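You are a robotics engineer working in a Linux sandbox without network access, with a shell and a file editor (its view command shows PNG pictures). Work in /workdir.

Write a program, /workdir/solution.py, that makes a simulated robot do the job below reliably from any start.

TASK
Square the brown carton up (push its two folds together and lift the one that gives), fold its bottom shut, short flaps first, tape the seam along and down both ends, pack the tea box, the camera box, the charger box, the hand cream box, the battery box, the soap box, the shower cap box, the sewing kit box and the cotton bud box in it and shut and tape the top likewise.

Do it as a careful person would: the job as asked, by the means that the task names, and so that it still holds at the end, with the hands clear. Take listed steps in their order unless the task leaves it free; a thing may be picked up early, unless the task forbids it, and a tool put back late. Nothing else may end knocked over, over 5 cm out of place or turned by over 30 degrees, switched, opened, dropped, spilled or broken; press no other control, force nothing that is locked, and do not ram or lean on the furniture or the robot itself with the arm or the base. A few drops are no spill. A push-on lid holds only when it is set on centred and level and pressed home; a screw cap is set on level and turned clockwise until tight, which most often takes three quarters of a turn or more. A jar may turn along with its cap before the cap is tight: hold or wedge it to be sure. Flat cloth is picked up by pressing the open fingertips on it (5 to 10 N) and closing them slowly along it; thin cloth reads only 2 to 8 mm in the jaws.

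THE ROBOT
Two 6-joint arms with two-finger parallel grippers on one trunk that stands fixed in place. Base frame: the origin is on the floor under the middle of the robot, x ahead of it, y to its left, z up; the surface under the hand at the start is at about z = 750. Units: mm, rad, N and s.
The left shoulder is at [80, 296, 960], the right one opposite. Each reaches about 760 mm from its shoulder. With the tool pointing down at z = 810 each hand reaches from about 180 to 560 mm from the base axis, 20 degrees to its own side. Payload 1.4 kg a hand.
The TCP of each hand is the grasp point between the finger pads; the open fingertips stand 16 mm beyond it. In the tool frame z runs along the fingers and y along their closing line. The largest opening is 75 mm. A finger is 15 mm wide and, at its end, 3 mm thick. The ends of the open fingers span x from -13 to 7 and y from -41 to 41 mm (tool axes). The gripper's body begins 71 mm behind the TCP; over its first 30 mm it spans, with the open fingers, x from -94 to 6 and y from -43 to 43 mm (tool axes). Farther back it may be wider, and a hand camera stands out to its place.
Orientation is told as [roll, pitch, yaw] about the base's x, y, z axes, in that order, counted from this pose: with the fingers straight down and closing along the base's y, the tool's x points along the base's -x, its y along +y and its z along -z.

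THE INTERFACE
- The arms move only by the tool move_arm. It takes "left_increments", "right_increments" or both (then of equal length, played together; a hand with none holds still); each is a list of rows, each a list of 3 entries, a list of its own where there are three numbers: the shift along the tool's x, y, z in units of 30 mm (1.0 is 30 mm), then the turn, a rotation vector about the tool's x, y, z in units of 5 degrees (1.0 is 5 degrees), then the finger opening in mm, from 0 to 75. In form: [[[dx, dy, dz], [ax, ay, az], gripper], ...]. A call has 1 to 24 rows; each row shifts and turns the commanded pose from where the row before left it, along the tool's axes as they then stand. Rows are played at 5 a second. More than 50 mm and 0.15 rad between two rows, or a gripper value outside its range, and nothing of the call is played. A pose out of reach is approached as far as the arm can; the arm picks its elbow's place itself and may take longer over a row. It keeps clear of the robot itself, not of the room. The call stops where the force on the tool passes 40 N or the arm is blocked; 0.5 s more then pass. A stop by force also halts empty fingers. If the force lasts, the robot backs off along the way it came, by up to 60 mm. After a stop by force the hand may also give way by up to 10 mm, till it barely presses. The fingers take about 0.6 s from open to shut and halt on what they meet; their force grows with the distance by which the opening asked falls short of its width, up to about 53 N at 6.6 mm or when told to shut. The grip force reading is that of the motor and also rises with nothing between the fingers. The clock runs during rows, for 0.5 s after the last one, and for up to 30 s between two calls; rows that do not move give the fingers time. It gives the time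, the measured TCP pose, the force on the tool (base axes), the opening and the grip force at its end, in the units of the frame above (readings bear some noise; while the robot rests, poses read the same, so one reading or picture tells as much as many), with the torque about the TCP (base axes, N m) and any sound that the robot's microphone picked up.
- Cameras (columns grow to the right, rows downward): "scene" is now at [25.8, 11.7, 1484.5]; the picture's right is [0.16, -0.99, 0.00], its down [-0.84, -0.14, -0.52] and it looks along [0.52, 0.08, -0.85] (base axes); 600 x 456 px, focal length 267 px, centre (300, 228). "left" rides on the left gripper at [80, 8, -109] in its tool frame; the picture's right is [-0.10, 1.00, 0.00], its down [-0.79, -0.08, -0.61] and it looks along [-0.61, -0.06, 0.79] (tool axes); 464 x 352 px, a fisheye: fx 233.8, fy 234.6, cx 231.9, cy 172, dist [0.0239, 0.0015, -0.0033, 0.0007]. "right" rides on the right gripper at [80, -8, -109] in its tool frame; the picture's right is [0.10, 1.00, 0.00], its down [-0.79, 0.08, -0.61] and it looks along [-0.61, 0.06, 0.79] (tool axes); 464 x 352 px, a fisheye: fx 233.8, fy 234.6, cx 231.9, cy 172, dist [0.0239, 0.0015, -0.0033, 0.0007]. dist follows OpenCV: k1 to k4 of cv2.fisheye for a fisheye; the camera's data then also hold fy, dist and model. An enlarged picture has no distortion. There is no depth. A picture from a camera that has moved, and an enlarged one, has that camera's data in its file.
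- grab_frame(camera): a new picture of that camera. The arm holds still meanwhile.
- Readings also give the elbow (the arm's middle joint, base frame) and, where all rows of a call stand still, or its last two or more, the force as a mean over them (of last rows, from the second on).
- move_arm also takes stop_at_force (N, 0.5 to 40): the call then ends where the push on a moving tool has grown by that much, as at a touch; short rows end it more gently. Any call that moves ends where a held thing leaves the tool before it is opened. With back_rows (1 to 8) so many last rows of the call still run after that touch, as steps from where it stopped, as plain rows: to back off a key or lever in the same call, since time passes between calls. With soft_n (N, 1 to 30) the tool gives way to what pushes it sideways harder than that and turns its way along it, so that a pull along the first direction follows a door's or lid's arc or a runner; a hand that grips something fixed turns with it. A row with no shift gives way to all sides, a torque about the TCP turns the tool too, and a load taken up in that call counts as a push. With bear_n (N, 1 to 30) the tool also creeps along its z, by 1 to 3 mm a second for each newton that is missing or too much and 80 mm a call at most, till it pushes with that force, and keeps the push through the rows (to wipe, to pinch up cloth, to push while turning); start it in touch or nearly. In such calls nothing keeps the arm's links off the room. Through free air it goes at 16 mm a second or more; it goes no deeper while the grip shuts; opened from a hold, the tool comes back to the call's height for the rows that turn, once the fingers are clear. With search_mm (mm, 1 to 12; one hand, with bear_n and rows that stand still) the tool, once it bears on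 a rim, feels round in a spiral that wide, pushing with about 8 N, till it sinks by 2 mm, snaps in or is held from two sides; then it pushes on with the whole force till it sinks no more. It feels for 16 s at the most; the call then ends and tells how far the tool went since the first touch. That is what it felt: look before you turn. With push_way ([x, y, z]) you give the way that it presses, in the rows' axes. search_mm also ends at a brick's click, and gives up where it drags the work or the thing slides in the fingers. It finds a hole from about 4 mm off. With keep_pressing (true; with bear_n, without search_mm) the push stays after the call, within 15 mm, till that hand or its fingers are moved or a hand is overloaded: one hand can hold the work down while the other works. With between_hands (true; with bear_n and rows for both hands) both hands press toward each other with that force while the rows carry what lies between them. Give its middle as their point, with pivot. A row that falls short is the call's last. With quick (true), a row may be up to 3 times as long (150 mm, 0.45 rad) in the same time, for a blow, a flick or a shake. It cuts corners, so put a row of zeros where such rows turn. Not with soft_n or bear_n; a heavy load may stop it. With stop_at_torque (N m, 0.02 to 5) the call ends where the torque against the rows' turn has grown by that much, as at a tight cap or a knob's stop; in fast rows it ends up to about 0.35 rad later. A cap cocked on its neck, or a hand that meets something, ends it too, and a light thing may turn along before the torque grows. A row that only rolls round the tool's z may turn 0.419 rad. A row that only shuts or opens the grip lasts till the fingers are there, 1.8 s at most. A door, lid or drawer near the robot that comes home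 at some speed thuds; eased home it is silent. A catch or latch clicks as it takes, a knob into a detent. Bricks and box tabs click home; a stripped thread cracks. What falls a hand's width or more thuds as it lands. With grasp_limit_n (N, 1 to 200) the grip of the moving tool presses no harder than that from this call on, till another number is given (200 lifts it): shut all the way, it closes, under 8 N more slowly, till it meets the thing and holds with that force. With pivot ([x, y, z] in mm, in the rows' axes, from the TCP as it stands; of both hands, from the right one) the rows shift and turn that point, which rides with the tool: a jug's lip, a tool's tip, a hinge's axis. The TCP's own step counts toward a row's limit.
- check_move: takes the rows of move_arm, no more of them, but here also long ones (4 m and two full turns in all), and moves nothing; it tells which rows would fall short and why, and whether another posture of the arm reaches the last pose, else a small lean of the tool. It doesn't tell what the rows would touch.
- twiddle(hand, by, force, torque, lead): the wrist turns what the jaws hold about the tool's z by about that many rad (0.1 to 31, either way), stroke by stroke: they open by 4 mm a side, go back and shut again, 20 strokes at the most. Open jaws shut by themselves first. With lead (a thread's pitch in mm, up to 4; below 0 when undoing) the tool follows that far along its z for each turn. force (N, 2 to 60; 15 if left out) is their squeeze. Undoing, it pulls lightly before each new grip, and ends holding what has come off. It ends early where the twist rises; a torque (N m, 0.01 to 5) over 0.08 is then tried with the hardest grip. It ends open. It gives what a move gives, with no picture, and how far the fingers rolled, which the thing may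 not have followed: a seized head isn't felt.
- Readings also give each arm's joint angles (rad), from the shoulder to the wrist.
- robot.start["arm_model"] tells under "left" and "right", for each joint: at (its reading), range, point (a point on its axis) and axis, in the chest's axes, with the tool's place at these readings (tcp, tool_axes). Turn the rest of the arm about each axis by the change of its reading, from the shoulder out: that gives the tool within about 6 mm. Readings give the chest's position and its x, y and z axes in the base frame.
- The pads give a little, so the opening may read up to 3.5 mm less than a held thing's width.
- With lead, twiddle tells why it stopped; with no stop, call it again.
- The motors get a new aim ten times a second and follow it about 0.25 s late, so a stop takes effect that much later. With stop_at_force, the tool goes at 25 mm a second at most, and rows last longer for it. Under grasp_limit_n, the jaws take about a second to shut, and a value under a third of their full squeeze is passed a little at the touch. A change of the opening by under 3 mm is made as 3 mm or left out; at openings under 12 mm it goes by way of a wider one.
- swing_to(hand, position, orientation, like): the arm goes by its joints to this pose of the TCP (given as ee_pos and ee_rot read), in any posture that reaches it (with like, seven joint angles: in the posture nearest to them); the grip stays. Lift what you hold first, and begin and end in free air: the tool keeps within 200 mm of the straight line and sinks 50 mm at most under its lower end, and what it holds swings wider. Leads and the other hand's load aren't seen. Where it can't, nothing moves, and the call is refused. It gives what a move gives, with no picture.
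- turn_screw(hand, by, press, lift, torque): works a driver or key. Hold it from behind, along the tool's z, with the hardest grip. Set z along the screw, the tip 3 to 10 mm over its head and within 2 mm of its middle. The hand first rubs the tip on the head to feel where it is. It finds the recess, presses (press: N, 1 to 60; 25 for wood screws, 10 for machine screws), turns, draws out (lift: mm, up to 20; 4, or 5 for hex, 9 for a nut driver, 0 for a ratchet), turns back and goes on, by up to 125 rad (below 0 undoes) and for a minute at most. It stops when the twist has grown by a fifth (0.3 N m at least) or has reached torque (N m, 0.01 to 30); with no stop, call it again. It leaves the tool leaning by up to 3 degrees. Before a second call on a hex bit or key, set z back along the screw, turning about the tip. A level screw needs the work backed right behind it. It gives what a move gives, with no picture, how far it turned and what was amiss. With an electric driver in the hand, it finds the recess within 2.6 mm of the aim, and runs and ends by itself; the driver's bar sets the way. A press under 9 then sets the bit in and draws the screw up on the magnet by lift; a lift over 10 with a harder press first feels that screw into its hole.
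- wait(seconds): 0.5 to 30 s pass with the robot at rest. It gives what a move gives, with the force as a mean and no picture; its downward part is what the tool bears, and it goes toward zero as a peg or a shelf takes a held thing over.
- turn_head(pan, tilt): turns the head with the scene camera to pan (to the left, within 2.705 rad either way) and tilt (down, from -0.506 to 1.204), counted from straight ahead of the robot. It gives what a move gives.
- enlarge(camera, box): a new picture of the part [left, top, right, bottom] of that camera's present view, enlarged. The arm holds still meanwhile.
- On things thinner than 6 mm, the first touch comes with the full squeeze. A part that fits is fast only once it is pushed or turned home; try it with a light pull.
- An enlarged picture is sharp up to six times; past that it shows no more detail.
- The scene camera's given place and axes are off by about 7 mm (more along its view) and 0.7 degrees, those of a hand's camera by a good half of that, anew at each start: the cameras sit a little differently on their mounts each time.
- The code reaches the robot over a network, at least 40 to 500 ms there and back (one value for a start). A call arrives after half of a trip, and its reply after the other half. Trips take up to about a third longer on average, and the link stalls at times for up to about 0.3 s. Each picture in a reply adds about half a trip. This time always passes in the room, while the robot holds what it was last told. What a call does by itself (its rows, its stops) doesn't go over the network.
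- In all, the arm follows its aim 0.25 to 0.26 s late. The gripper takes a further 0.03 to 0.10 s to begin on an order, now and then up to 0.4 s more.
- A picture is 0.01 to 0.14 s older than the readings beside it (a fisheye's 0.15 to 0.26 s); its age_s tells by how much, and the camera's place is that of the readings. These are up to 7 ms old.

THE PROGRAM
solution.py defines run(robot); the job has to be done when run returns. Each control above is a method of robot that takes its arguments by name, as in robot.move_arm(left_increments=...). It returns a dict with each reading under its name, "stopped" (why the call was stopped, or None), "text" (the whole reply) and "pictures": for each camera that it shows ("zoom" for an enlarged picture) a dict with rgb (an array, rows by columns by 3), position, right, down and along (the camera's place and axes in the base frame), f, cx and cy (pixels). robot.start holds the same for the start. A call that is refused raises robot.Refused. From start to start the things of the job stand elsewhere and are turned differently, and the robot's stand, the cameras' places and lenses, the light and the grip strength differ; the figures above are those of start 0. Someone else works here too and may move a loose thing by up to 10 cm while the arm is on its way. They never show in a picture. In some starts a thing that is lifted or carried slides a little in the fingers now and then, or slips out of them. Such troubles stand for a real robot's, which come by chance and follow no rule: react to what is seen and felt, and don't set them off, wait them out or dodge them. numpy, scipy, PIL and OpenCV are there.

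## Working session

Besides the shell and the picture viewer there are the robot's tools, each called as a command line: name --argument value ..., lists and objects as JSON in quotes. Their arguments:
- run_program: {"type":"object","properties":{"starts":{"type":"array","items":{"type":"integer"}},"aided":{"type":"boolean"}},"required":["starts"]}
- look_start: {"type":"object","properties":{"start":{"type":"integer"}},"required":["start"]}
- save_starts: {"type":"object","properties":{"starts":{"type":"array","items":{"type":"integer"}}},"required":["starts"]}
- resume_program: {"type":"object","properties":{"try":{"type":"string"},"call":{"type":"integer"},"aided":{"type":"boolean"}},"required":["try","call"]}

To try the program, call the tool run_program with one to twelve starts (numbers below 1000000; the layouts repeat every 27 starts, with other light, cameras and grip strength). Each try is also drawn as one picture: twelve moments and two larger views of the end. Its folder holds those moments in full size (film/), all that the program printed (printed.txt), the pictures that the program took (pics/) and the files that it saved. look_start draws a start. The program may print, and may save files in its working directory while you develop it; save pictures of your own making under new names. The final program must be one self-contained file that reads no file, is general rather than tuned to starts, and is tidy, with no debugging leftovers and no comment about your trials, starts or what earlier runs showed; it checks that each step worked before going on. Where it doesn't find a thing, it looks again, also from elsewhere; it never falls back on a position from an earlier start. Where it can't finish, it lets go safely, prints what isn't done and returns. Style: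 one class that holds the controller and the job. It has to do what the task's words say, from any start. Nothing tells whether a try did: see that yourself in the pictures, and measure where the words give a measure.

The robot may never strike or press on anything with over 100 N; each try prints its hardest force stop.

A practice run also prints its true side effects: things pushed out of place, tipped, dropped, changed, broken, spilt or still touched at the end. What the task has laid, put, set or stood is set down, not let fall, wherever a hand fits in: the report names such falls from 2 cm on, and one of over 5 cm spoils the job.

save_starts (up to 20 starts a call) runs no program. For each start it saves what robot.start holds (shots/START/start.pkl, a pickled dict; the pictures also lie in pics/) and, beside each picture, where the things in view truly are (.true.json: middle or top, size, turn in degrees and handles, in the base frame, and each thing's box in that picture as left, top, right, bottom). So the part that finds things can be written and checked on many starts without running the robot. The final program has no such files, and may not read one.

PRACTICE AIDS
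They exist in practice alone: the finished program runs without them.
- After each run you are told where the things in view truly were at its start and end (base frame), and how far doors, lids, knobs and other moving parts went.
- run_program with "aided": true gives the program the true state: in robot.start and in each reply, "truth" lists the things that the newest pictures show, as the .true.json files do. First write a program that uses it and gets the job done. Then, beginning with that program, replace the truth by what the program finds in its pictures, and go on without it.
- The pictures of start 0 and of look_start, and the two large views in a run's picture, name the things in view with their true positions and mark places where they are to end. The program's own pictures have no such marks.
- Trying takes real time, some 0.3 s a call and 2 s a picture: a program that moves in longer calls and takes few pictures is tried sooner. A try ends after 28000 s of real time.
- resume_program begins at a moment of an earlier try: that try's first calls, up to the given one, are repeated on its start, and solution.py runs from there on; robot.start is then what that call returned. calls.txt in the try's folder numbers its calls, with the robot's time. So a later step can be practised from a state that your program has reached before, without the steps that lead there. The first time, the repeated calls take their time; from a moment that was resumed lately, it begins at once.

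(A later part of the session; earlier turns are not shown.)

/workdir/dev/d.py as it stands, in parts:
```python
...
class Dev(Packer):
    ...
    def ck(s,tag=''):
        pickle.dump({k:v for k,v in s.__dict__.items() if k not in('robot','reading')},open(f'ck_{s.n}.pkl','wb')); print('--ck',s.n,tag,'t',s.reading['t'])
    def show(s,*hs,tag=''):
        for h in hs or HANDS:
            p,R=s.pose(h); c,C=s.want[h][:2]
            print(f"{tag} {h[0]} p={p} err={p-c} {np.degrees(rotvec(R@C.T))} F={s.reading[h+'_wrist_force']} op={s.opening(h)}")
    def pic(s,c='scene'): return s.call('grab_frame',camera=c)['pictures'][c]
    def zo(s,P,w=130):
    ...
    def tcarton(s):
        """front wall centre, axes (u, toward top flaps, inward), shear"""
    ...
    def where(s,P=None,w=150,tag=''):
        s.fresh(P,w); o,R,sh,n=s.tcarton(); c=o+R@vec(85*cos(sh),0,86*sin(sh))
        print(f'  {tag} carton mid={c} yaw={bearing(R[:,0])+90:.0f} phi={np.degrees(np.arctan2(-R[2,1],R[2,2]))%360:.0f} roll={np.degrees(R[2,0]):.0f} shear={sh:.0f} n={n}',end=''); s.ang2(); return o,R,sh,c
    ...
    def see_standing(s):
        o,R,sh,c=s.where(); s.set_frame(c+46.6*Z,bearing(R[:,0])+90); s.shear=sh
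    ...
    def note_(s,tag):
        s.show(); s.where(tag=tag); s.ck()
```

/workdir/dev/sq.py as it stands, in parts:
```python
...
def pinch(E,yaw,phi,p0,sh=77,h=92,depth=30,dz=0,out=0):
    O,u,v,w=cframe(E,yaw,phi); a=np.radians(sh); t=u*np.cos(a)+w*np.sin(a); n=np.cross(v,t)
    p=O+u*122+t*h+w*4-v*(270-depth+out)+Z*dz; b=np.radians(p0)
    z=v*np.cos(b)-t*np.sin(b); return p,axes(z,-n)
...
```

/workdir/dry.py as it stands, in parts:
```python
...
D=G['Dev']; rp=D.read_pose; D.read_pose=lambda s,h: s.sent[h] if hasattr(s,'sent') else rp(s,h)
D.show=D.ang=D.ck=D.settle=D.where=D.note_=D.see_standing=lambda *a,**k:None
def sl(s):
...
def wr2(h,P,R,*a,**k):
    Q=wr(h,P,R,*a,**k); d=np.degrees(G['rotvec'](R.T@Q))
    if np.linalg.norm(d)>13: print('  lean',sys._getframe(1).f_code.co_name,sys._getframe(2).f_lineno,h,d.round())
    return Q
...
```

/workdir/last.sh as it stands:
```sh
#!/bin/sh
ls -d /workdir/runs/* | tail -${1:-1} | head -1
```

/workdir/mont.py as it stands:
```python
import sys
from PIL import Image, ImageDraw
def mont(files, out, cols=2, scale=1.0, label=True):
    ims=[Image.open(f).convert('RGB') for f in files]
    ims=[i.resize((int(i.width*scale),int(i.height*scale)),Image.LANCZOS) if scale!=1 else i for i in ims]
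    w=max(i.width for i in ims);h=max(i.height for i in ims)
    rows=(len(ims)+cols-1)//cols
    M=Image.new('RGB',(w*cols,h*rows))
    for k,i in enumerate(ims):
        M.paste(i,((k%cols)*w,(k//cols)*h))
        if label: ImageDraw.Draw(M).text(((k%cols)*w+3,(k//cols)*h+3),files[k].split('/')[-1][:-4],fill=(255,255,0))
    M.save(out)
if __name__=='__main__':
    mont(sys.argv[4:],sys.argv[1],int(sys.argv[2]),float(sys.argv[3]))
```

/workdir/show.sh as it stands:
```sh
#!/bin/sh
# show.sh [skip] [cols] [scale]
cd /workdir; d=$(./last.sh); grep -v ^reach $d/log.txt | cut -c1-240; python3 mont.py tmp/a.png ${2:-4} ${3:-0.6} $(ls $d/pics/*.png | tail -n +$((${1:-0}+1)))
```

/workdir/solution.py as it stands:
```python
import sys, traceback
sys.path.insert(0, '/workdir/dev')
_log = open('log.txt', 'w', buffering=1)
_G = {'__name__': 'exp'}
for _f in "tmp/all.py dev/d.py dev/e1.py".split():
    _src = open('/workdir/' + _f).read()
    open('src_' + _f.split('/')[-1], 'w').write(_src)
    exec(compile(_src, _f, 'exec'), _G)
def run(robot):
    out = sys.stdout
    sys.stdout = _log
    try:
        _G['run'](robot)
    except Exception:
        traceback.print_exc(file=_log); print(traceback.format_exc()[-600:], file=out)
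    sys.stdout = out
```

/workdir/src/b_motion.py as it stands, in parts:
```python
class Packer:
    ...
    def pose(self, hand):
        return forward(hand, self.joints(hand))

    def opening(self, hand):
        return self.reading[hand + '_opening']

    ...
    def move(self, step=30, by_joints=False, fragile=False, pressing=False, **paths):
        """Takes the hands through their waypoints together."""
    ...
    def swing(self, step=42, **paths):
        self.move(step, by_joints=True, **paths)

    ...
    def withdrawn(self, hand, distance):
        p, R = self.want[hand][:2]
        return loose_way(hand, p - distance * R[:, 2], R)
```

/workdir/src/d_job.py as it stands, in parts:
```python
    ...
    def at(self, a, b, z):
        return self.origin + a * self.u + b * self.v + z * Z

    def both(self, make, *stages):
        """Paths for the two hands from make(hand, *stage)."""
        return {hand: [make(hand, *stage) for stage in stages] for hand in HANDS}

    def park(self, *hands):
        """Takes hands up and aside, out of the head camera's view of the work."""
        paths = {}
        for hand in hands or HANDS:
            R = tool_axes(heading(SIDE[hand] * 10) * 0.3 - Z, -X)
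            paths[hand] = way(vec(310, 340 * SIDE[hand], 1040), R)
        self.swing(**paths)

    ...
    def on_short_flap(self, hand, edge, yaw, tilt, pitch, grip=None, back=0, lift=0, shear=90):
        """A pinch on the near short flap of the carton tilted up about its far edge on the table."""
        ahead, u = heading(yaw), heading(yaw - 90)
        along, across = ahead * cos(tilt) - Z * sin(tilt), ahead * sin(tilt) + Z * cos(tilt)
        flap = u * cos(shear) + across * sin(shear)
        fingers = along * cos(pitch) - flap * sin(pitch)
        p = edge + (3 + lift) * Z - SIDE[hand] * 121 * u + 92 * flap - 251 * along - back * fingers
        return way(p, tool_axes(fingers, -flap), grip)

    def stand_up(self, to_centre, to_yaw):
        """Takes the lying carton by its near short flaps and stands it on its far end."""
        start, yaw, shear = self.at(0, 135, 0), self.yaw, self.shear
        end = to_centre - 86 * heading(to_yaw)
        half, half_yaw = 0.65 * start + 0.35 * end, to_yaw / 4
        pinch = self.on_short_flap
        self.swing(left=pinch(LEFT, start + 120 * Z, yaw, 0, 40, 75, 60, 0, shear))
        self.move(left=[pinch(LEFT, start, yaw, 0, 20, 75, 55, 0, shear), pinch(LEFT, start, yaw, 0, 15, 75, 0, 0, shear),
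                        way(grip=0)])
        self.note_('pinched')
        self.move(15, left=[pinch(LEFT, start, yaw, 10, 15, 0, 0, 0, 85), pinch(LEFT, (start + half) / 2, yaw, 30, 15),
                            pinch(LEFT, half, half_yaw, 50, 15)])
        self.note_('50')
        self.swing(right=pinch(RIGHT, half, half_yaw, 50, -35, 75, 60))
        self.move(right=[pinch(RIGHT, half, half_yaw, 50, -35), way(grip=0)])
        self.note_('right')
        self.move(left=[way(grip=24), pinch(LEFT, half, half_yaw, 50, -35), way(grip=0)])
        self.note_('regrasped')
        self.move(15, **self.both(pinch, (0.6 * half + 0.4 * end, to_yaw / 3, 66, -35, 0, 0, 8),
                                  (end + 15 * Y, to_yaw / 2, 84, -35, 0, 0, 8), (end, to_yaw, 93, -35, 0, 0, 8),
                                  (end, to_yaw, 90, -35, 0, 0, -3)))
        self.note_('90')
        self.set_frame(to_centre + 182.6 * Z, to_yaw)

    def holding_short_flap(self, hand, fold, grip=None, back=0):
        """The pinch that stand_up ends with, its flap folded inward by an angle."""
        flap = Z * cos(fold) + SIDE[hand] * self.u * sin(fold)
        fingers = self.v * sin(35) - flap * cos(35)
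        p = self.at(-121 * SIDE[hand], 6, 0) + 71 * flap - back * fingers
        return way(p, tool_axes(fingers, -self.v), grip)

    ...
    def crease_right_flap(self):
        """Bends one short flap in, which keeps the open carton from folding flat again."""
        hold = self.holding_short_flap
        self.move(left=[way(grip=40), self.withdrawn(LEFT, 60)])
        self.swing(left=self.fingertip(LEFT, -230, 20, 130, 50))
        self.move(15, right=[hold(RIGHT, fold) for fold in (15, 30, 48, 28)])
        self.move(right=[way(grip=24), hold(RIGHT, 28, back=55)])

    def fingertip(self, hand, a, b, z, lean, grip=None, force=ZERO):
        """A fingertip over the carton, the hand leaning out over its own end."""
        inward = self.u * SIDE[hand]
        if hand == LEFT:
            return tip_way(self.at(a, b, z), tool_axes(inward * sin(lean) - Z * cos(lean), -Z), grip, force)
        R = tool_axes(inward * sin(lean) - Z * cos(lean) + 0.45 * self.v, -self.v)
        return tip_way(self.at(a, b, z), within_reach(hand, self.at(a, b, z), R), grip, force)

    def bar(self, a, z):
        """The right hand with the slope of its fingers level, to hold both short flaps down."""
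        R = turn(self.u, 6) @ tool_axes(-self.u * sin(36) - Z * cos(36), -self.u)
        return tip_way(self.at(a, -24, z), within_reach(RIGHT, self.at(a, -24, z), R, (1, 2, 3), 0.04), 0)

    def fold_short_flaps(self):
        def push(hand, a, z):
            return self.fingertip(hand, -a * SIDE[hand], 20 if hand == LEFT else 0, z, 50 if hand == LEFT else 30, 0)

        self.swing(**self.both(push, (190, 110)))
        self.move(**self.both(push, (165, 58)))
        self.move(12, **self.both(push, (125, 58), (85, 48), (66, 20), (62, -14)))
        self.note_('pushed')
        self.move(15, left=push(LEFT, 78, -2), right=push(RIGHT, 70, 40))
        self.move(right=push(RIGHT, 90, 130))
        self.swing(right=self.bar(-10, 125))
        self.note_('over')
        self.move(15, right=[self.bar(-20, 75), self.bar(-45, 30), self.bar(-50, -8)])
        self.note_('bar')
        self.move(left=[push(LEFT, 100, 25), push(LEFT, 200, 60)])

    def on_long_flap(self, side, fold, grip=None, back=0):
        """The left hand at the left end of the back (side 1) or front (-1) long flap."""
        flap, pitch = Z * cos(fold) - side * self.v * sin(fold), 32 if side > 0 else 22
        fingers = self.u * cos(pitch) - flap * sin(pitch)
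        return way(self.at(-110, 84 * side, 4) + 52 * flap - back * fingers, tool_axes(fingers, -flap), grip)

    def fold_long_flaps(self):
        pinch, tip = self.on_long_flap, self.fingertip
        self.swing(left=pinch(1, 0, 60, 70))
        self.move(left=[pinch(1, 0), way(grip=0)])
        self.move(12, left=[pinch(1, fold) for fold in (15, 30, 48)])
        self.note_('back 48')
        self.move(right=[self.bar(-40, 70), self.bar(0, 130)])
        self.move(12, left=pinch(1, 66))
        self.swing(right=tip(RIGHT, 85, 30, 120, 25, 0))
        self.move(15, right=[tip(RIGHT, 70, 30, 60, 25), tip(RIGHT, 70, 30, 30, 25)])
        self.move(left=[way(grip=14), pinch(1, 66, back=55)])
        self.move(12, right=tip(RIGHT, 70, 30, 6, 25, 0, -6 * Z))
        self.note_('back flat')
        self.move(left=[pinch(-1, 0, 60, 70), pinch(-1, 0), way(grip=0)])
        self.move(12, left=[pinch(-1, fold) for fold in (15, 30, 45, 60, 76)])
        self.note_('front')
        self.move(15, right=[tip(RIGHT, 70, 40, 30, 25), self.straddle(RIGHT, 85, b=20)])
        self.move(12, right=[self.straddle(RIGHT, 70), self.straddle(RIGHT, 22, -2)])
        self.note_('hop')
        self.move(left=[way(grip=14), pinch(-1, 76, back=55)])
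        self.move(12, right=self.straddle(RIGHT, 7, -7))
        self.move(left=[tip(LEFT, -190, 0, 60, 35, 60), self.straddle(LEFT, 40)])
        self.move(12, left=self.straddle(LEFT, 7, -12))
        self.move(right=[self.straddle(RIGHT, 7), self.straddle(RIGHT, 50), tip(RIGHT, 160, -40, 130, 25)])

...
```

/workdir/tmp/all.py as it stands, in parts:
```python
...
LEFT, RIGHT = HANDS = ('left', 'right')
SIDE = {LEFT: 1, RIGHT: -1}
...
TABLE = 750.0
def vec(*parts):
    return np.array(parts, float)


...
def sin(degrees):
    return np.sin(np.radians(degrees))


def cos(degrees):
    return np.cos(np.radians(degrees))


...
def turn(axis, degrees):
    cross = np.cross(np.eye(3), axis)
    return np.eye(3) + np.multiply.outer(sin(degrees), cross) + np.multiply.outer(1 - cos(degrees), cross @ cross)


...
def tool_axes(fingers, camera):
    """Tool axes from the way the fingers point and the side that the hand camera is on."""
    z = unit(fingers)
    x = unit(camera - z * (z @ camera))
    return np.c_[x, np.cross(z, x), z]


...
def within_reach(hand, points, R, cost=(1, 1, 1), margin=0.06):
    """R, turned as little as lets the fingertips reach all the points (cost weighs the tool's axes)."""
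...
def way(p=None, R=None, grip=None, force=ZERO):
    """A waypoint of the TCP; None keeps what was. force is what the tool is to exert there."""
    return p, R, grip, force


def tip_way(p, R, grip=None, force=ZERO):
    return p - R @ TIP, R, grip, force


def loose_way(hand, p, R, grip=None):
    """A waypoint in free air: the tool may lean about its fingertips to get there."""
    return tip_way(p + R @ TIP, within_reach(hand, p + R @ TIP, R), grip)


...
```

```bash
cd /workdir; python3 - <<'EOF'
p='/workdir/src/d_job.py'; s=open(p).read()
i=s.index("        self.move(15, right=[tip(RIGHT, 70, 40, 30, 25)")
s=s[:i]+'''        self.move(left=[way(grip=14), pinch(-1, 76, back=60)])
        self.swing(left=self.straddle(-35, 120, a=-130))
        self.move(left=self.straddle(-42, 75))
        self.note_('ready')
        self.move(12, left=[self.straddle(-45 + 50 * sin(fold), 4 + 55 * cos(fold)) for fold in (15, 35, 55, 72)]
                  + [self.straddle(0, 7, -12)])
        self.move(right=[tip(RIGHT, 70, 30, 7, 25), tip(RIGHT, 75, 25, 50, 25), tip(RIGHT, 160, -40, 130, 25)])

    def straddle(self, b, z, force=0, a=-75):
        """The left hand's open fingertips, one for each long flap."""
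        R = tool_axes(self.u * sin(35) - Z * cos(35), -self.u)
        return tip_way(self.at(a, b, z), within_reach(LEFT, self.at(a, b, z), R, (2, 1, 2), 0.04), 75, force * Z)
'''
s=s.replace("self.move(12, right=tip(RIGHT, 70, 30, 6, 25, 0, -6 * Z))","self.move(12, right=tip(RIGHT, 70, 30, 7, 25, 0, -7 * Z))")
open(p,'w').write(s)
EOF
python3 dry.py
```

```text
  body stand_up 421 left [180.9  29.8 893.7]
  lean fingertip 470 right [  6. -12.  -0.]
dry ok
```

resume_program --try "runs/064_start1" --call 27 --aided true

```text
start 1: the program ran to its end; ended at 78 s after 8 calls; force stops 0; side effects: post carton left bottom is still touched; post carton right bottom is still touched; picture: runs/065_start1/film.png
truly, at the start (base frame, mm): brown carton middle [470.0, -60.0, 752.0], turned -90.0 degrees; tea box middle [409.0, 318.0, 773.0], turned -147.0 degrees; brown carton inside top [425.0, -60.0, 838.0], turned -90.0 degrees; camera box middle [517.0, 304.0, 772.0], turned 94.0 degrees; charger box middle [616.0, 211.0, 767.0], turned -134.0 degrees; hand cream box middle [540.0, 130.0, 768.0], turned -87.0 degrees; battery box middle [711.0, -104.0, 764.0], turned -3.0 degrees; soap box middle [449.0, 214.0, 762.0], turned 11.0 degrees; shower cap box middle [713.0, 95.0, 762.0], turned -14.0 degrees; sewing kit box middle [340.0, 221.0, 760.0], turned 140.0 degrees; cotton bud box middle [660.0, -239.0, 761.0], turned 65.0 degrees; blue tape gun middle [488.0, -461.0, 779.0], turned 2.0 degrees; brown carton back bottom flap middle [376.0, -230.0, 762.0], turned to 0.0 degrees (shut 90.0, open 0.0); brown carton left bottom flap middle [380.0, -25.0, 759.0], turned to 0.0 degrees (shut 90.0, open 0.0); brown carton left wall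 middle [470.0, -25.0, 759.0], turned to 2.0 degrees (shut 90.0, open 0.0); brown carton front bottom flap middle [376.0, -60.0, 752.0], turned to 0.0 degrees (shut 90.0, open 0.0)
truly, at the end (base frame, mm): brown carton middle [370.0, -144.0, 886.0], turned -59.0 degrees; tea box middle [409.0, 318.0, 773.0], turned -147.0 degrees; brown carton inside top [443.0, -100.0, 934.0], turned -59.0 degrees; camera box middle [517.0, 304.0, 772.0], turned 94.0 degrees; charger box middle [616.0, 211.0, 767.0], turned -134.0 degrees; hand cream box middle [542.0, 161.0, 768.0], turned -91.0 degrees; battery box middle [711.0, -104.0, 764.0], turned -3.0 degrees; soap box middle [449.0, 214.0, 762.0], turned 11.0 degrees; shower cap box middle [713.0, 95.0, 762.0], turned -14.0 degrees; sewing kit box middle [340.0, 221.0, 760.0], turned 140.0 degrees; cotton bud box middle [660.0, -239.0, 761.0], turned 65.0 degrees; brown carton right bottom flap middle [507.0, -210.0, 979.0], turned to 2.2 degrees (shut 90.0, open 0.0); brown carton left bottom flap middle [382.0, 0.0, 979.0], turned to -2.8 degrees (shut 90.0, open 0.0); brown carton right wall middle [510.0, -210.0, 889.0], turned to 85.5 degrees (shut 90.0, open 0.0); brown carton left wall middle [386.0, 0.0, 889.0], turned to 85.5 degrees (shut 90.0, open 0.0); brown carton back bottom flap middle [523.0, -68.0, 986.0], turned to 0.0 degrees (shut 90.0, open 0.0)
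truly, parts that move: brown carton back bottom flap turns from 90 (shut) to 0 (open) degrees: 0 at the start, 0 to 0 on the way, 0 at the end; brown carton left bottom flap turns from 90 (shut) to 0 (open) degrees: 0 at the start, -2.8 to 0.4 on the way, -2.8 at the end; brown carton left wall turns from 90 (shut) to 0 (open) degrees: 2 at the start, 2 to 93 on the way, 85.5 at the end; brown carton front bottom flap turns from 90 (shut) to 0 (open) degrees: 0 at the start, 0 to 0.1 on the way, 0.1 at the end; brown carton back wall turns from 90 (shut) to 0 (open) degrees: 178 at the start, 55 to 178 on the way, 90.6 at the end; brown carton back top flap turns from 90 (shut) to 0 (open) degrees: 0 at the start, 0 to 0 on the way, 0 at the end; brown carton left top flap turns from 90 (shut) to 0 (open) degrees: 0 at the start, 0 to 0 on the way, 0 at the end; brown carton front top flap turns from 90 (shut) to 0 (open) degrees: 0 at the start, 0 to 0 on the way, 0 at the end
Traceback (most recent call last):
  File "solution.py", line 13, in run
    _G['run'](robot)
    ~~~~~~~~~^^^^^^^
  File "dev/e1.py", line 4, in run
  File "dev/d.py", line 80, in note_
  File "dev/d.py", line 23, in ck
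_pickle.PicklingError: Can't pickle <class 'exp.Dev'>: import of module 'exp' failed
```

```bash
cd /workdir; ./show.sh 0 4 0.6
```

```text
 l p=[ 388.2   11.2 1019.8] err=[-0.3  6.5 18.8] [ 0.5 -1.4 -1.4] F=[-1.8, 2.8, 6.8] op=2.5
 r p=[ 504.3 -210.5 1014.4] err=[ 2.2 -1.5 13.4] [-1.3 -2.6  0.7] F=[7.3, -0.7, 7.7] op=2.8
  up carton mid=[ 447.1 -105.5  889.1] yaw=31 phi=88 roll=-0 shear=86 n=7 {} []
Traceback (most recent call last):
  File "solution.py", line 13, in run
    _G['run'](robot)
    ~~~~~~~~~^^^^^^^
  File "dev/e1.py", line 4, in run
  File "dev/d.py", line 80, in note_
  File "dev/d.py", line 23, in ck
_pickle.PicklingError: Can't pickle <class 'exp.Dev'>: import of module 'exp' failed
```

```bash
cd /workdir; python3 - <<'EOF'
p='/workdir/src/d_job.py'; s=open(p).read()
s=s.replace("92 * flap - 251 * along","92 * flap - (251 if pitch > 0 else 240) * along").replace("+ 71 * flap - back","+ 66 * flap - back").replace("(15, 30, 48, 28)","(15, 30, 46, 28)")
open(p,'w').write(s)
p='/workdir/dev/d.py'; s=open(p).read()
s=s.replace("        s.show(); s.where(tag=tag); s.ck()","        if not getattr(s,'quiet',0): s.brief(); s.where(s.origin if s.origin[2]>800 else None,130,tag=tag); s.ck()")
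s=s.replace("print('--ck',s.n,tag,'t',s.reading['t'])","print('--ck',s.n,tag,'t',s.reading['t'])\n    def brief(s):\n        for h in HANDS:\n            p,R=s.pose(h); c,C=s.want[h][:2]; d=p+R@s.contact[h]-s.origin; e=p+R@s.contact[h]-c-C@s.contact[h]; A=np.c_[s.u,s.v,Z]\n            if abs(d@s.u)<260: print(f'{h[0]} tip={(d@A).round()} err={(e@A).round()} op={s.opening(h)}',end=' ')\n        print()")
open(p,'w').write(s)
EOF
cat > dev/e1.py <<'EOF'
def run(robot):
    s=Dev(robot,resume=(64,27))
    s.quiet=1; s.stand_up(vec(440,-105,TABLE),26); s.quiet=0; s.note_('up')
    s.crease_right_flap(); s.park(RIGHT); s.see_standing(); s.ck()
    s.fold_short_flaps()
    s.fold_long_flaps(); s.note_('shut')
EOF
python3 dry.py
```

```text
  body stand_up 421 left [180.9  29.8 893.7]
dry ok
```

resume_program --try "runs/064_start1" --call 27 --aided true

```text
start 1: the program ran to its end; ended at 147 s after 46 calls; force stops 0; side effects: post carton front bottom is still touched; picture: runs/066_start1/film.png
truly, at the start (base frame, mm): brown carton middle [470.0, -60.0, 752.0], turned -90.0 degrees; tea box middle [409.0, 318.0, 773.0], turned -147.0 degrees; brown carton inside top [425.0, -60.0, 838.0], turned -90.0 degrees; camera box middle [517.0, 304.0, 772.0], turned 94.0 degrees; charger box middle [616.0, 211.0, 767.0], turned -134.0 degrees; hand cream box middle [540.0, 130.0, 768.0], turned -87.0 degrees; battery box middle [711.0, -104.0, 764.0], turned -3.0 degrees; soap box middle [449.0, 214.0, 762.0], turned 11.0 degrees; shower cap box middle [713.0, 95.0, 762.0], turned -14.0 degrees; sewing kit box middle [340.0, 221.0, 760.0], turned 140.0 degrees; cotton bud box middle [660.0, -239.0, 761.0], turned 65.0 degrees; blue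 tape gun middle [488.0, -461.0, 779.0], turned 2.0 degrees; brown carton back bottom flap middle [376.0, -230.0, 762.0], turned to 0.0 degrees (shut 90.0, open 0.0); brown carton left bottom flap middle [380.0, -25.0, 759.0], turned to 0.0 degrees (shut 90.0, open 0.0); brown carton left wall middle [470.0, -25.0, 759.0], turned to 2.0 degrees (shut 90.0, open 0.0); brown carton front bottom flap middle [376.0, -60.0, 752.0], turned to 0.0 degrees (shut 90.0, open 0.0)
truly, at the end (base frame, mm): brown carton middle [299.0, -260.0, 886.0], turned -111.0 degrees; tea box middle [409.0, 318.0, 773.0], turned -147.0 degrees; brown carton inside top [380.0, -292.0, 931.0], turned -111.0 degrees; camera box middle [517.0, 304.0, 772.0], turned 94.0 degrees; charger box middle [616.0, 211.0, 767.0], turned -134.0 degrees; hand cream box middle [542.0, 161.0, 768.0], turned -91.0 degrees; soap box middle [449.0, 214.0, 762.0], turned 11.0 degrees; shower cap box middle [713.0, 95.0, 762.0], turned -14.0 degrees; sewing kit box middle [340.0, 221.0, 760.0], turned 140.0 degrees; cotton bud box middle [660.0, -239.0, 761.0], turned 65.0 degrees; brown carton left bottom flap middle [416.0, -196.0, 975.0], turned to 11.3 degrees (shut 90.0, open 0.0); brown carton left wall middle [420.0, -189.0, 886.0], turned to 82.4 degrees (shut 90.0, open 0.0); brown carton right bottom flap middle [344.0, -392.0, 967.0], turned to 37.9 degrees (shut 90.0, open 0.0); brown carton front bottom flap middle [297.0, -259.0, 980.0], turned to -2.5 degrees (shut 90.0, open 0.0); brown carton back bottom flap middle [462.0, -348.0, 979.0], turned to -15.4 degrees (shut 90.0, open 0.0); brown carton left top flap middle [421.0, -188.0, 796.0], turned to -1.0 degrees (shut 90.0, open 0.0)
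truly, parts that move: brown carton back bottom flap turns from 90 (shut) to 0 (open) degrees: 0 at the start, -36.3 to 0 on the way, -15.4 at the end; brown carton left bottom flap turns from 90 (shut) to 0 (open) degrees: 0 at the start, -3.1 to 25.7 on the way, 11.3 at the end; brown carton left wall turns from 90 (shut) to 0 (open) degrees: 2 at the start, 2 to 94.4 on the way, 82.4 at the end; brown carton front bottom flap turns from 90 (shut) to 0 (open) degrees: 0 at the start, -9.1 to 0.1 on the way, -2.5 at the end; brown carton right bottom flap turns from 90 (shut) to 0 (open) degrees: -0 at the start, -0 to 69.4 on the way, 37.9 at the end; brown carton right wall turns from 90 (shut) to 0 (open) degrees: 74 at the start, 35.3 to 89 on the way, 79.4 at the end; brown carton back wall turns from 90 (shut) to 0 (open) degrees: 106 at the start, 85.6 to 149.3 on the way, 85.6 at the end; brown carton right top flap turns from 90 (shut) to 0 (open) degrees: -0 at the start, -0 to -0 on the way, -0 at the end
```

```bash
cd /workdir; ./show.sh 0 4 0.6
```

```text
l tip=[-126.   19.   63.] err=[-5.  3. 20.] op=2.5 r tip=[125.  18.  57.] err=[ 4.  2. 14.] op=2.8 
  up carton mid=[ 449.  -105.6  888.9] yaw=30 phi=88 roll=-0 shear=85 n=8 {'lb': -3} []
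--ck 35  t 77.3
   carton mid=[ 384.2 -224.2  886.1] yaw=4 phi=90 roll=-0 shear=84 n=7 {'rb': 14} []
--ck 41  t 90.0
l tip=[-62.  39.  22.] err=[-0. 19. 36.] op=0.0 r tip=[72. 28. 20.] err=[10. 28. 34.] op=0.0 
  pushed carton mid=[ 371.5 -191.3  886.1] yaw=22 phi=90 roll=0 shear=35 n=7 {'Bb': -26, 'lb': 10, 'rb': 30} []
--ck 45  t 96.4
l tip=[-68.  33.  23.] err=[10. 13. 25.] op=0.0 r tip=[-12. -26. 124.] err=[-2. -2. -1.] op=0.0 
  over carton mid=[ 362.  -189.5  887.7] yaw=20 phi=90 roll=1 shear=36 n=7 {'Bb': -26, 'fb': -6, 'lb': 10, 'rb': 19} []
--ck 49  t 102.6
l tip=[-80.  43.  19.] err=[-2. 23. 21.] op=0.0 r tip=[-52.  20.  76.] err=[-2. 44. 84.] op=0.0 
  bar carton mid=[ 385.2 -175.   888.1] yaw=30 phi=91 roll=1 shear=31 n=7 {'Bb': -36, 'fb': -6, 'lb': 9, 'rb': 32} []
--ck 51  t 105.6
l tip=[-114.   94.   73.] err=[-19.  42.  41.] op=0.0 r tip=[-73. -15.  51.] err=[-23.   9.  59.] op=0.0 
  back 48 carton mid=[ 419.1 -164.8  889.6] yaw=-13 phi=84 roll=-0 shear=68 n=7 {'Bb': -32, 'fb': -9, 'lb': 26, 'rb': 59} []
--ck 56  t 114.0
l tip=[-143.   20.   36.] err=[-1.  1.  3.] op=14.0 r tip=[64. 33. 15.] err=[-6.  3.  8.] op=0.0 
  back flat carton mid=[ 381.8 -251.8  897.2] yaw=-9 phi=89 roll=-6 shear=81 n=7 {'Bb': -19, 'lb': 10, 'rb': 65} []
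--ck 63  t 125.4
l tip=[-87. -35.  45.] err=[ 7.  4. 30.] op=16.0 r tip=[66. 27.  5.] err=[-4. -3. -2.] op=0.0 
  front carton mid=[ 376.7 -266.4  890.3] yaw=-18 phi=90 roll=-2 shear=91 n=7 {'Bb': -24, 'lb': 18, 'rb': 64} []
--ck 66  t 133.8
l tip=[-75. -41.  75.] err=[0. 1. 0.] op=75.0 r tip=[69. 29. -2.] err=[-1. -1. -9.] op=0.0 
  ready carton mid=[ 371.1 -279.4  889.5] yaw=-16 phi=92 roll=0 shear=91 n=7 {'Bb': -23, 'lb': 11, 'rb': 64} []
--ck 70  t 141.1
l tip=[-88. -10. -11.] err=[-13. -10. -18.] op=75.0 r tip=[158. -42. 131.] err=[-2. -2.  1.] op=0.0 
  shut carton mid=[ 374.7 -301.7  886.2] yaw=-21 phi=90 roll=-0 shear=82 n=7 {'Bb': -15, 'lb': 11, 'rb': 38} []
--ck 73  t 146.4
```

```bash
cd /workdir; d=runs/066_start1; ls $d/film $d/pics | tr '\n' ' '; grep -n "" $d/calls.txt | sed -n '34,46p' | cut -c1-150; python3 mont.py tmp/a.png 3 0.8 $(ls $d/pics/*.png | head -3)
```

```text
runs/066_start1/film: 00_55s.png 01_55s.png 02_67s.png 03_74s.png 04_79s.png 05_90s.png 06_96s.png 07_109s.png 08_116s.png 09_122s.png 10_140s.png 11_147s.png  runs/066_start1/pics: 039_scene.json 039_scene.png 050_zoom.json 050_zoom.png 058_scene.json 058_scene.png 063_zoom.json 063_zoom.png 068_zoom.json 068_zoom.png 070_zoom.json 070_zoom.png 076_zoom.json 076_zoom.png 085_zoom.json 085_zoom.png 089_zoom.json 089_zoom.png 094_zoom.json 094_zoom.png 097_zoom.json 097_zoom.png 34:34 77.3 s move_arm
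35:35 77.3 s enlarge
36:36 79.5 s move_arm
37:37 83.0 s move_arm
38:38 86.0 s move_arm
39:39 88.0 s move_arm
40:40 90.0 s move_arm
41:41 90.1 s grab_frame
42:42 92.0 s move_arm
43:43 93.0 s move_arm
44:44 96.4 s move_arm
45:45 96.5 s enlarge
46:46 98.0 s move_arm
```

View /workdir/tmp/a.png

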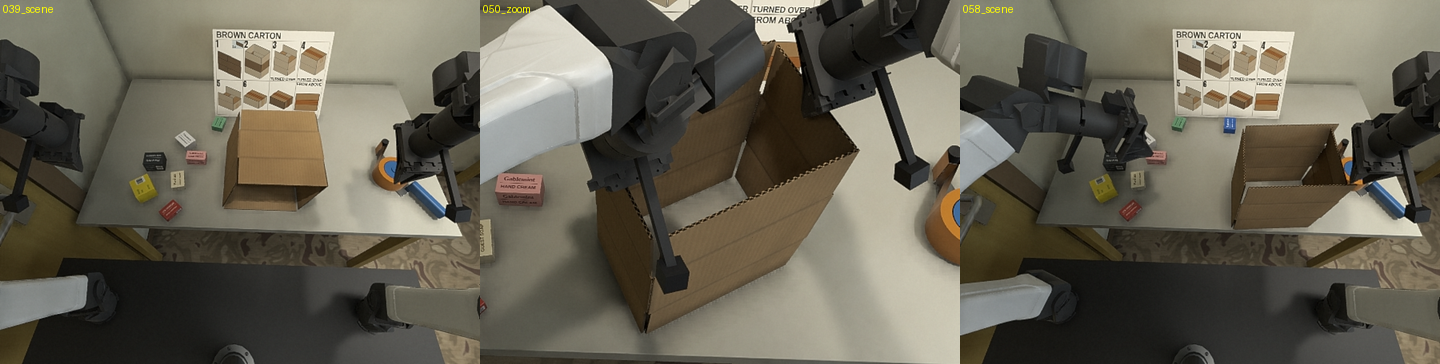

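```bash
cd /workdir; python3 - <<'EOF'
p='/workdir/src/d_job.py'; s=open(p).read()
i=s.index("    def holding_short_flap"); j=s.index("    def fingertip(")
s=s[:i]+'''    def bent(self, hand, *folds):
        """The path that folds the upright short flap in a hand's pinch inward by these angles."""
        p, R = self.want[hand][:2]
        hinge = np.r_[p[:2], self.origin[2]]
        turns = [turn(self.v, fold * SIDE[hand]) for fold in folds]
        return [way(hinge + Q @ (p - hinge), Q @ R) for Q in turns]

    # ---------------------------------------------------------------- folding

    def crease_right_flap(self):
        """Bends one short flap in, which keeps the open carton from folding flat again."""
        self.move(left=[way(grip=40), self.withdrawn(LEFT, 70)])
        self.swing(left=self.fingertip(LEFT, -230, 20, 130, 50))
        self.note_('left off')
        path = self.bent(RIGHT, 15, 30, 48, 22)
        self.move(15, right=path[:3])
        self.note_('bent')
        self.move(15, right=path[3:])
        self.move(right=[way(grip=40), self.withdrawn(RIGHT, 70)])
        self.note_('right off')
        self.swing(right=self.fingertip(RIGHT, 170, -20, 140, 20))

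'''+s[j:]
s=s.replace("        self.note_('90')\n","        self.relax()\n")
open(p,'w').write(s)
p='/workdir/src/b_motion.py'; s=open(p).read()
s+='''
    def relax(self):
        """Takes the strain out of both arms: they are to stay where they are."""
        self.move(**{hand: way(*self.pose(hand)) for hand in HANDS})
'''
open(p,'w').write(s)
EOF
cat > dev/e1.py <<'EOF'
def run(robot):
    s=Dev(robot,resume=(66,35))
    s.relax(); s.crease_right_flap(); s.see_standing(); s.ck()
EOF
python3 dry.py
```

```text
dry ok
```

resume_program --try "runs/066_start1" --call 35 --aided true

```text
start 1: the program ran to its end; ended at 93 s after 11 calls; force stops 0; side effects: none; picture: runs/067_start1/film.png
truly, at the start (base frame, mm): brown carton middle [470.0, -60.0, 752.0], turned -90.0 degrees; tea box middle [409.0, 318.0, 773.0], turned -147.0 degrees; brown carton inside top [425.0, -60.0, 838.0], turned -90.0 degrees; camera box middle [517.0, 304.0, 772.0], turned 94.0 degrees; charger box middle [616.0, 211.0, 767.0], turned -134.0 degrees; hand cream box middle [540.0, 130.0, 768.0], turned -87.0 degrees; battery box middle [711.0, -104.0, 764.0], turned -3.0 degrees; soap box middle [449.0, 214.0, 762.0], turned 11.0 degrees; shower cap box middle [713.0, 95.0, 762.0], turned -14.0 degrees; sewing kit box middle [340.0, 221.0, 760.0], turned 140.0 degrees; cotton bud box middle [660.0, -239.0, 761.0], turned 65.0 degrees; blue tape gun middle [488.0, -461.0, 779.0], turned 2.0 degrees; brown carton back bottom flap middle [376.0, -230.0, 762.0], turned to 0.0 degrees (shut 90.0, open 0.0); brown carton left bottom flap middle [380.0, -25.0, 759.0], turned to 0.0 degrees (shut 90.0, open 0.0); brown carton left wall middle [470.0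, -25.0, 759.0], turned to 2.0 degrees (shut 90.0, open 0.0); brown carton front bottom flap middle [376.0, -60.0, 752.0], turned to 0.0 degrees (shut 90.0, open 0.0)
truly, at the end (base frame, mm): brown carton middle [371.0, -139.0, 886.0], turned -60.0 degrees; tea box middle [409.0, 318.0, 773.0], turned -147.0 degrees; brown carton inside top [447.0, -96.0, 931.0], turned -60.0 degrees; camera box middle [517.0, 304.0, 772.0], turned 94.0 degrees; charger box middle [616.0, 211.0, 767.0], turned -134.0 degrees; hand cream box middle [542.0, 161.0, 768.0], turned -91.0 degrees; battery box middle [711.0, -104.0, 764.0], turned -3.0 degrees; soap box middle [449.0, 214.0, 762.0], turned 11.0 degrees; shower cap box middle [713.0, 95.0, 762.0], turned -14.0 degrees; sewing kit box middle [340.0, 221.0, 760.0], turned 140.0 degrees; cotton bud box middle [660.0, -239.0, 761.0], turned 65.0 degrees; brown carton right bottom flap middle [503.0, -193.0, 973.0], turned to 22.5 degrees (shut 90.0, open 0.0); brown carton left bottom flap middle [389.0, 5.0, 976.0], turned to -1.1 degrees (shut 90.0, open 0.0); brown carton front bottom flap middle [371.0, -139.0, 980.0], turned to 0.1 degrees (shut 90.0, open 0.0); brown carton right wall middle [510.0, -207.0, 886.0], turned to 85.6 degrees (shut 90.0, open 0.0); brown carton left wall middle [390.0, 5.0, 886.0], turned to 85.6 degrees (shut 90.0, open 0.0)
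truly, parts that move: brown carton back bottom flap turns from 90 (shut) to 0 (open) degrees: 0 at the start, -0.3 to 0 on the way, -0.3 at the end; brown carton left bottom flap turns from 90 (shut) to 0 (open) degrees: 0 at the start, -4 to 0.3 on the way, -1.1 at the end; brown carton left wall turns from 90 (shut) to 0 (open) degrees: 2 at the start, 2 to 89 on the way, 85.6 at the end; brown carton front bottom flap turns from 90 (shut) to 0 (open) degrees: 0 at the start, 0 to 0.1 on the way, 0.1 at the end; brown carton right bottom flap turns from 90 (shut) to 0 (open) degrees: -0 at the start, -0 to 49.4 on the way, 22.5 at the end; brown carton right wall turns from 90 (shut) to 0 (open) degrees: 74 at the start, 74 to 89 on the way, 85.6 at the end; brown carton back wall turns from 90 (shut) to 0 (open) degrees: 106 at the start, 91.1 to 106 on the way, 94.4 at the end; brown carton right top flap turns from 90 (shut) to 0 (open) degrees: -0 at the start, -0 to -0 on the way, -0 at the end
```

```bash
cd /workdir; ./show.sh 0 4 0.6
```

```text
l tip=[-229.   20.  131.] err=[ 1. -0.  1.] op=39.5 r tip=[124.  19.  59.] err=[-1.  0.  1.] op=2.5 
  left off carton mid=[ 449.1 -105.5  889.1] yaw=29 phi=88 roll=0 shear=84 n=8 {} []
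--ck 39  t 84.8
l tip=[-230.   21.  131.] err=[0. 1. 1.] op=39.5 r tip=[80. 18. 39.] err=[-2. -0.  0.] op=2.8 
  bent carton mid=[ 446.6 -101.3  889.9] yaw=30 phi=88 roll=0 shear=87 n=8 {'rb': 49} []
--ck 41  t 87.4
l tip=[-230.   20.  131.] err=[0. 0. 1.] op=39.5 r tip=[ 82. -24. 104.] err=[ 1. -1. -1.] op=39.8 
  right off carton mid=[ 449.  -101.8  886.1] yaw=30 phi=90 roll=-0 shear=86 n=8 {'rb': 22} []
--ck 44  t 91.1
   carton mid=[ 449.  -101.7  886.1] yaw=30 phi=90 roll=-0 shear=86 n=8 {'rb': 22} []
--ck 46  t 93.3
```

View /workdir/tmp/a.png

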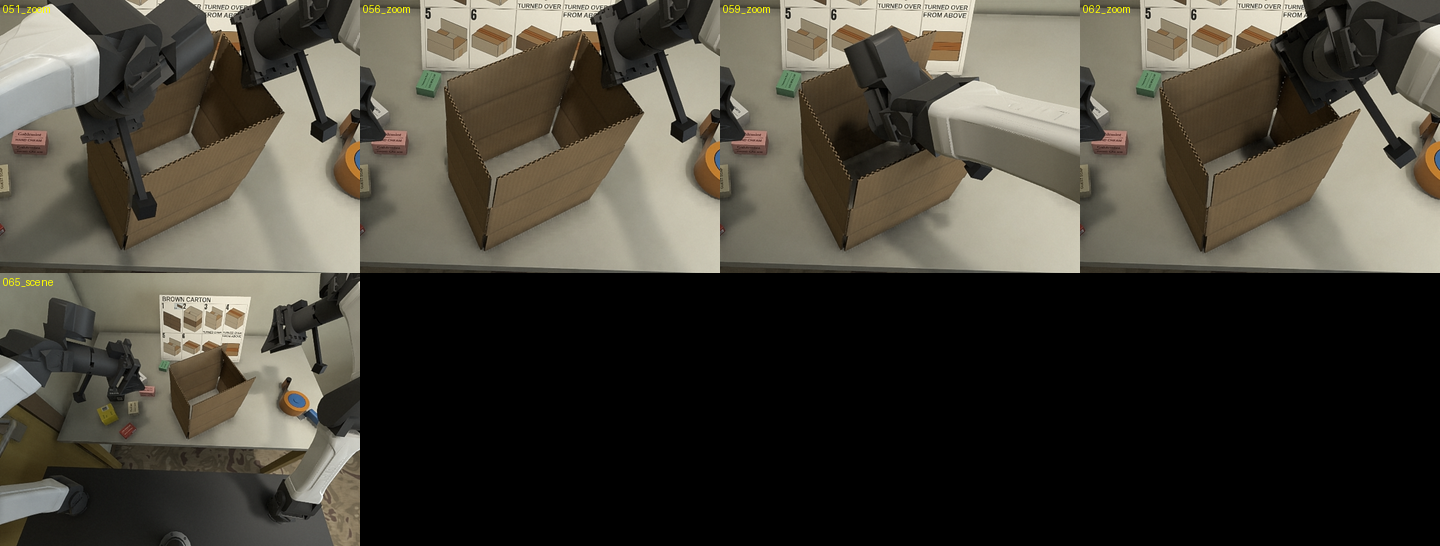

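```bash
cd /workdir; python3 - <<'EOF'
p='/workdir/src/d_job.py'; s=open(p).read()
s=s.replace("""        self.note_('left off')
        path = self.bent(RIGHT, 15, 30, 48, 22)
        self.move(15, right=path[:3])
        self.note_('bent')
        self.move(15, right=path[3:])
""","""        self.move(15, right=self.bent(RIGHT, 15, 30, 50, 24))
""").replace("        self.note_('right off')\n","")
s=s.replace("""        self.move(12, **self.both(push, (125, 58), (85, 48), (66, 20), (62, -14)))
        self.note_('pushed')
""","""        for stage in ((125, 58), (105, 55), (85, 48), (66, 20), (62, -14)):
            self.move(12, **self.both(push, stage))
            self.note_('pushed')
            assert self.tcarton()[2] > 65
""")
open(p,'w').write(s)
EOF
cat > dev/e1.py <<'EOF'
def run(robot):
    s=Dev(robot,resume=(67,46))
    s.fold_short_flaps()
    s.fold_long_flaps(); s.note_('shut')
EOF
sed -i 's/^D.show=D.ang=/D.tcarton=lambda s:(0,0,90)\nD.show=D.ang=/' dry.py; python3 dry.py
```

```text
  lean fingertip 474 right [ 12. -12.   0.]
  lean bar 502 right [-18.  -0.  -0.]
dry ok
```

resume_program --try "runs/067_start1" --call 46 --aided true

```text
start 1: the program ran to its end; ended at 101 s after 10 calls; force stops 0; side effects: post carton right bottom is still touched; post carton left bottom is still touched; picture: runs/068_start1/film.png
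truly, at the start (base frame, mm): brown carton middle [470.0, -60.0, 752.0], turned -90.0 degrees; tea box middle [409.0, 318.0, 773.0], turned -147.0 degrees; brown carton inside top [425.0, -60.0, 838.0], turned -90.0 degrees; camera box middle [517.0, 304.0, 772.0], turned 94.0 degrees; charger box middle [616.0, 211.0, 767.0], turned -134.0 degrees; hand cream box middle [540.0, 130.0, 768.0], turned -87.0 degrees; battery box middle [711.0, -104.0, 764.0], turned -3.0 degrees; soap box middle [449.0, 214.0, 762.0], turned 11.0 degrees; shower cap box middle [713.0, 95.0, 762.0], turned -14.0 degrees; sewing kit box middle [340.0, 221.0, 760.0], turned 140.0 degrees; cotton bud box middle [660.0, -239.0, 761.0], turned 65.0 degrees; blue tape gun middle [488.0, -461.0, 779.0], turned 2.0 degrees; brown carton back bottom flap middle [376.0, -230.0, 762.0], turned to 0.0 degrees (shut 90.0, open 0.0); brown carton left bottom flap middle [380.0, -25.0, 759.0], turned to 0.0 degrees (shut 90.0, open 0.0); brown carton left wall middle [470.0, -25.0, 759.0], turned to 2.0 degrees (shut 90.0, open 0.0); brown carton front bottom flap middle [376.0, -60.0, 752.0], turned to 0.0 degrees (shut 90.0, open 0.0)
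truly, at the end (base frame, mm): brown carton middle [342.0, -145.0, 886.0], turned -44.0 degrees; tea box middle [409.0, 318.0, 773.0], turned -147.0 degrees; brown carton inside top [402.0, -82.0, 931.0], turned -44.0 degrees; camera box middle [517.0, 304.0, 772.0], turned 94.0 degrees; charger box middle [616.0, 211.0, 767.0], turned -134.0 degrees; hand cream box middle [542.0, 161.0, 768.0], turned -91.0 degrees; battery box middle [711.0, -104.0, 764.0], turned -3.0 degrees; soap box middle [449.0, 214.0, 762.0], turned 11.0 degrees; shower cap box middle [713.0, 95.0, 762.0], turned -14.0 degrees; sewing kit box middle [340.0, 221.0, 760.0], turned 140.0 degrees; cotton bud box middle [660.0, -239.0, 761.0], turned 65.0 degrees; brown carton right bottom flap middle [505.0, -180.0, 968.0], turned to 36.8 degrees (shut 90.0, open 0.0); brown carton left bottom flap middle [340.0, -43.0, 976.0], turned to 11.4 degrees (shut 90.0, open 0.0); brown carton back bottom flap middle [518.0, -84.0, 978.0], turned to -19.6 degrees (shut 90.0, open 0.0); brown carton right wall middle [513.0, -204.0, 886.0], turned to 59.9 degrees (shut 90.0, open 0.0); brown carton left wall middle [338.0, -35.0, 886.0], turned to 59.9 degrees (shut 90.0, open 0.0)
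truly, parts that move: brown carton back bottom flap turns from 90 (shut) to 0 (open) degrees: 0 at the start, -19.6 to 0 on the way, -19.6 at the end; brown carton left bottom flap turns from 90 (shut) to 0 (open) degrees: 0 at the start, -4 to 11.4 on the way, 11.4 at the end; brown carton left wall turns from 90 (shut) to 0 (open) degrees: 2 at the start, 2 to 85.6 on the way, 59.9 at the end; brown carton front bottom flap turns from 90 (shut) to 0 (open) degrees: 0 at the start, 0 to 0.1 on the way, 0.1 at the end; brown carton right bottom flap turns from 90 (shut) to 0 (open) degrees: 2.2 at the start, 2.1 to 49.4 on the way, 36.8 at the end; brown carton right wall turns from 90 (shut) to 0 (open) degrees: 84.7 at the start, 59.9 to 87.1 on the way, 59.9 at the end; brown carton back wall turns from 90 (shut) to 0 (open) degrees: 95.5 at the start, 92.9 to 95.6 on the way, 94.4 at the end
Traceback (most recent call last):
  File "solution.py", line 13, in run
    _G['run'](robot)
    ~~~~~~~~~^^^^^^^
  File "dev/e1.py", line 3, in run
  File "tmp/all.py", line 481, in fold_short_flaps
AssertionError
```

```bash
cd /workdir; ./show.sh 1 4 0.6 | grep -v '^--ck'
```

```text
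l tip=[-126.   21.   56.] err=[-1.  1. -2.] op=0.0 r tip=[123.   1.  55.] err=[-2.  1. -3.] op=0.0 
  pushed carton mid=[ 449.1 -102.4  886.1] yaw=30 phi=90 roll=-0 shear=85 n=7 {'rb': 22} []
l tip=[-109.   22.   51.] err=[-4.  2. -4.] op=0.0 r tip=[111.   2.  58.] err=[6. 2. 3.] op=0.0 
  pushed carton mid=[ 451.6 -111.8  886.1] yaw=30 phi=90 roll=-0 shear=82 n=7 {'lb': 6, 'rb': 24} []
l tip=[-96.  26.  41.] err=[-11.   6.  -7.] op=0.0 r tip=[102.   4.  54.] err=[17.  4.  6.] op=0.0 
  pushed carton mid=[ 438.1 -121.9  886.1] yaw=39 phi=90 roll=0 shear=73 n=7 {'Bb': -8, 'lb': 11, 'rb': 33} []
l tip=[-78.  29.  16.] err=[-12.   9.  -4.] op=0.0 r tip=[87. 12. 51.] err=[21. 12. 31.] op=0.0 
  pushed carton mid=[ 424.4 -120.7  886.1] yaw=46 phi=90 roll=0 shear=60 n=7 {'Bb': -20, 'lb': 11, 'rb': 37} []
Traceback (most recent call last):
  File "solution.py", line 13, in run
    _G['run'](robot)
    ~~~~~~~~~^^^^^^^
  File "dev/e1.py", line 3, in run
  File "tmp/all.py", line 481, in fold_short_flaps
AssertionError
```

```bash
cd /workdir
python3 - <<'EOF'
p='/workdir/src/d_job.py'; s=open(p).read()
i=s.index("    def bent("); j=s.index("    def fingertip(")
s=s[:i]+'''    def bent(self, hand, end, *folds):
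        """The path that folds the upright short flap at one end, pinched by a hand, inward by these angles."""
        p, R = self.want[hand][:2]
        hinge = np.r_[p[:2], self.origin[2]]
        turns = [turn(self.v, fold * SIDE[end]) for fold in folds]
        return [way(hinge + Q @ (p - hinge), Q @ R) for Q in turns]

    # ---------------------------------------------------------------- folding

    def crease(self, end):
        self.move(15, right=self.bent(RIGHT, end, 15, 30, 52, 25))
        self.move(right=[way(grip=40), self.withdrawn(RIGHT, 75)])

    def crease_left(self):
        R = tool_axes(self.v * sin(35) - Z * cos(35), -self.v)
        p = self.at(-121, 6, 68)
        self.swing(right=loose_way(RIGHT, p + 65 * Z - 30 * self.v, R, 60))
        self.move(right=[way(p, R), way(grip=0)])
        self.crease(LEFT)

'''+s[j:]
i=s.index("    def bar("); j=s.index("    def on_long_flap(")
s=s[:i]+'''    def bar(self, a, z, lean=36):
        """The right hand with the slope of its fingers about level, to press the short flaps down."""
        R = turn(self.u, 6) @ tool_axes(-self.u * sin(lean) - Z * cos(lean), -self.u)
        return tip_way(self.at(a, -24, z), within_reach(RIGHT, self.at(a, -24, z), R, (1, 3, 2), 0.04), 0)

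    def fold_short_flaps(self):
        self.swing(right=self.bar(10, 125, 45))
        for stage in ((10, 90, 45), (-10, 50, 42), (-35, 0), (-38, -35)):
            self.move(15, right=self.bar(*stage))
            self.note_('right')
        self.move(right=[self.bar(-35, 40), self.bar(-35, 115), self.bar(-120, 115)])
        for stage in ((-115, 85, 34), (-90, 55, 30), (-56, 25, 27), (-52, -8)):
            self.move(15, right=self.bar(*stage))
            self.note_('left')

'''+s[j:]
open(p,'w').write(s)
EOF
cat > dev/e1.py <<'EOF'
def run(robot):
    s=Dev(robot,resume=(67,46))
    s.move(left=s.fingertip(LEFT,-300,20,130,50))
    s.crease_left(); s.note_('creased'); s.see_standing(); s.ck()
    s.fold_short_flaps()
    s.fold_long_flaps(); s.note_('shut')
EOF
sed -i 's/np.linalg.norm(d)>13/np.linalg.norm(d)>7/' dry.py; python3 dry.py
```

```text
  lean bar 476 right [-18.  -0.   0.]
  lean bar 478 right [-12.   0.  -0.]
  lean bar 480 right [-12.   0.  -0.]
  lean bar 497 right [-18.  -0.  -0.]
  lean fingertip 499 right [  0. -12.  -0.]
  lean fingertip 513 right [  0. -12.  -0.]
dry ok
```

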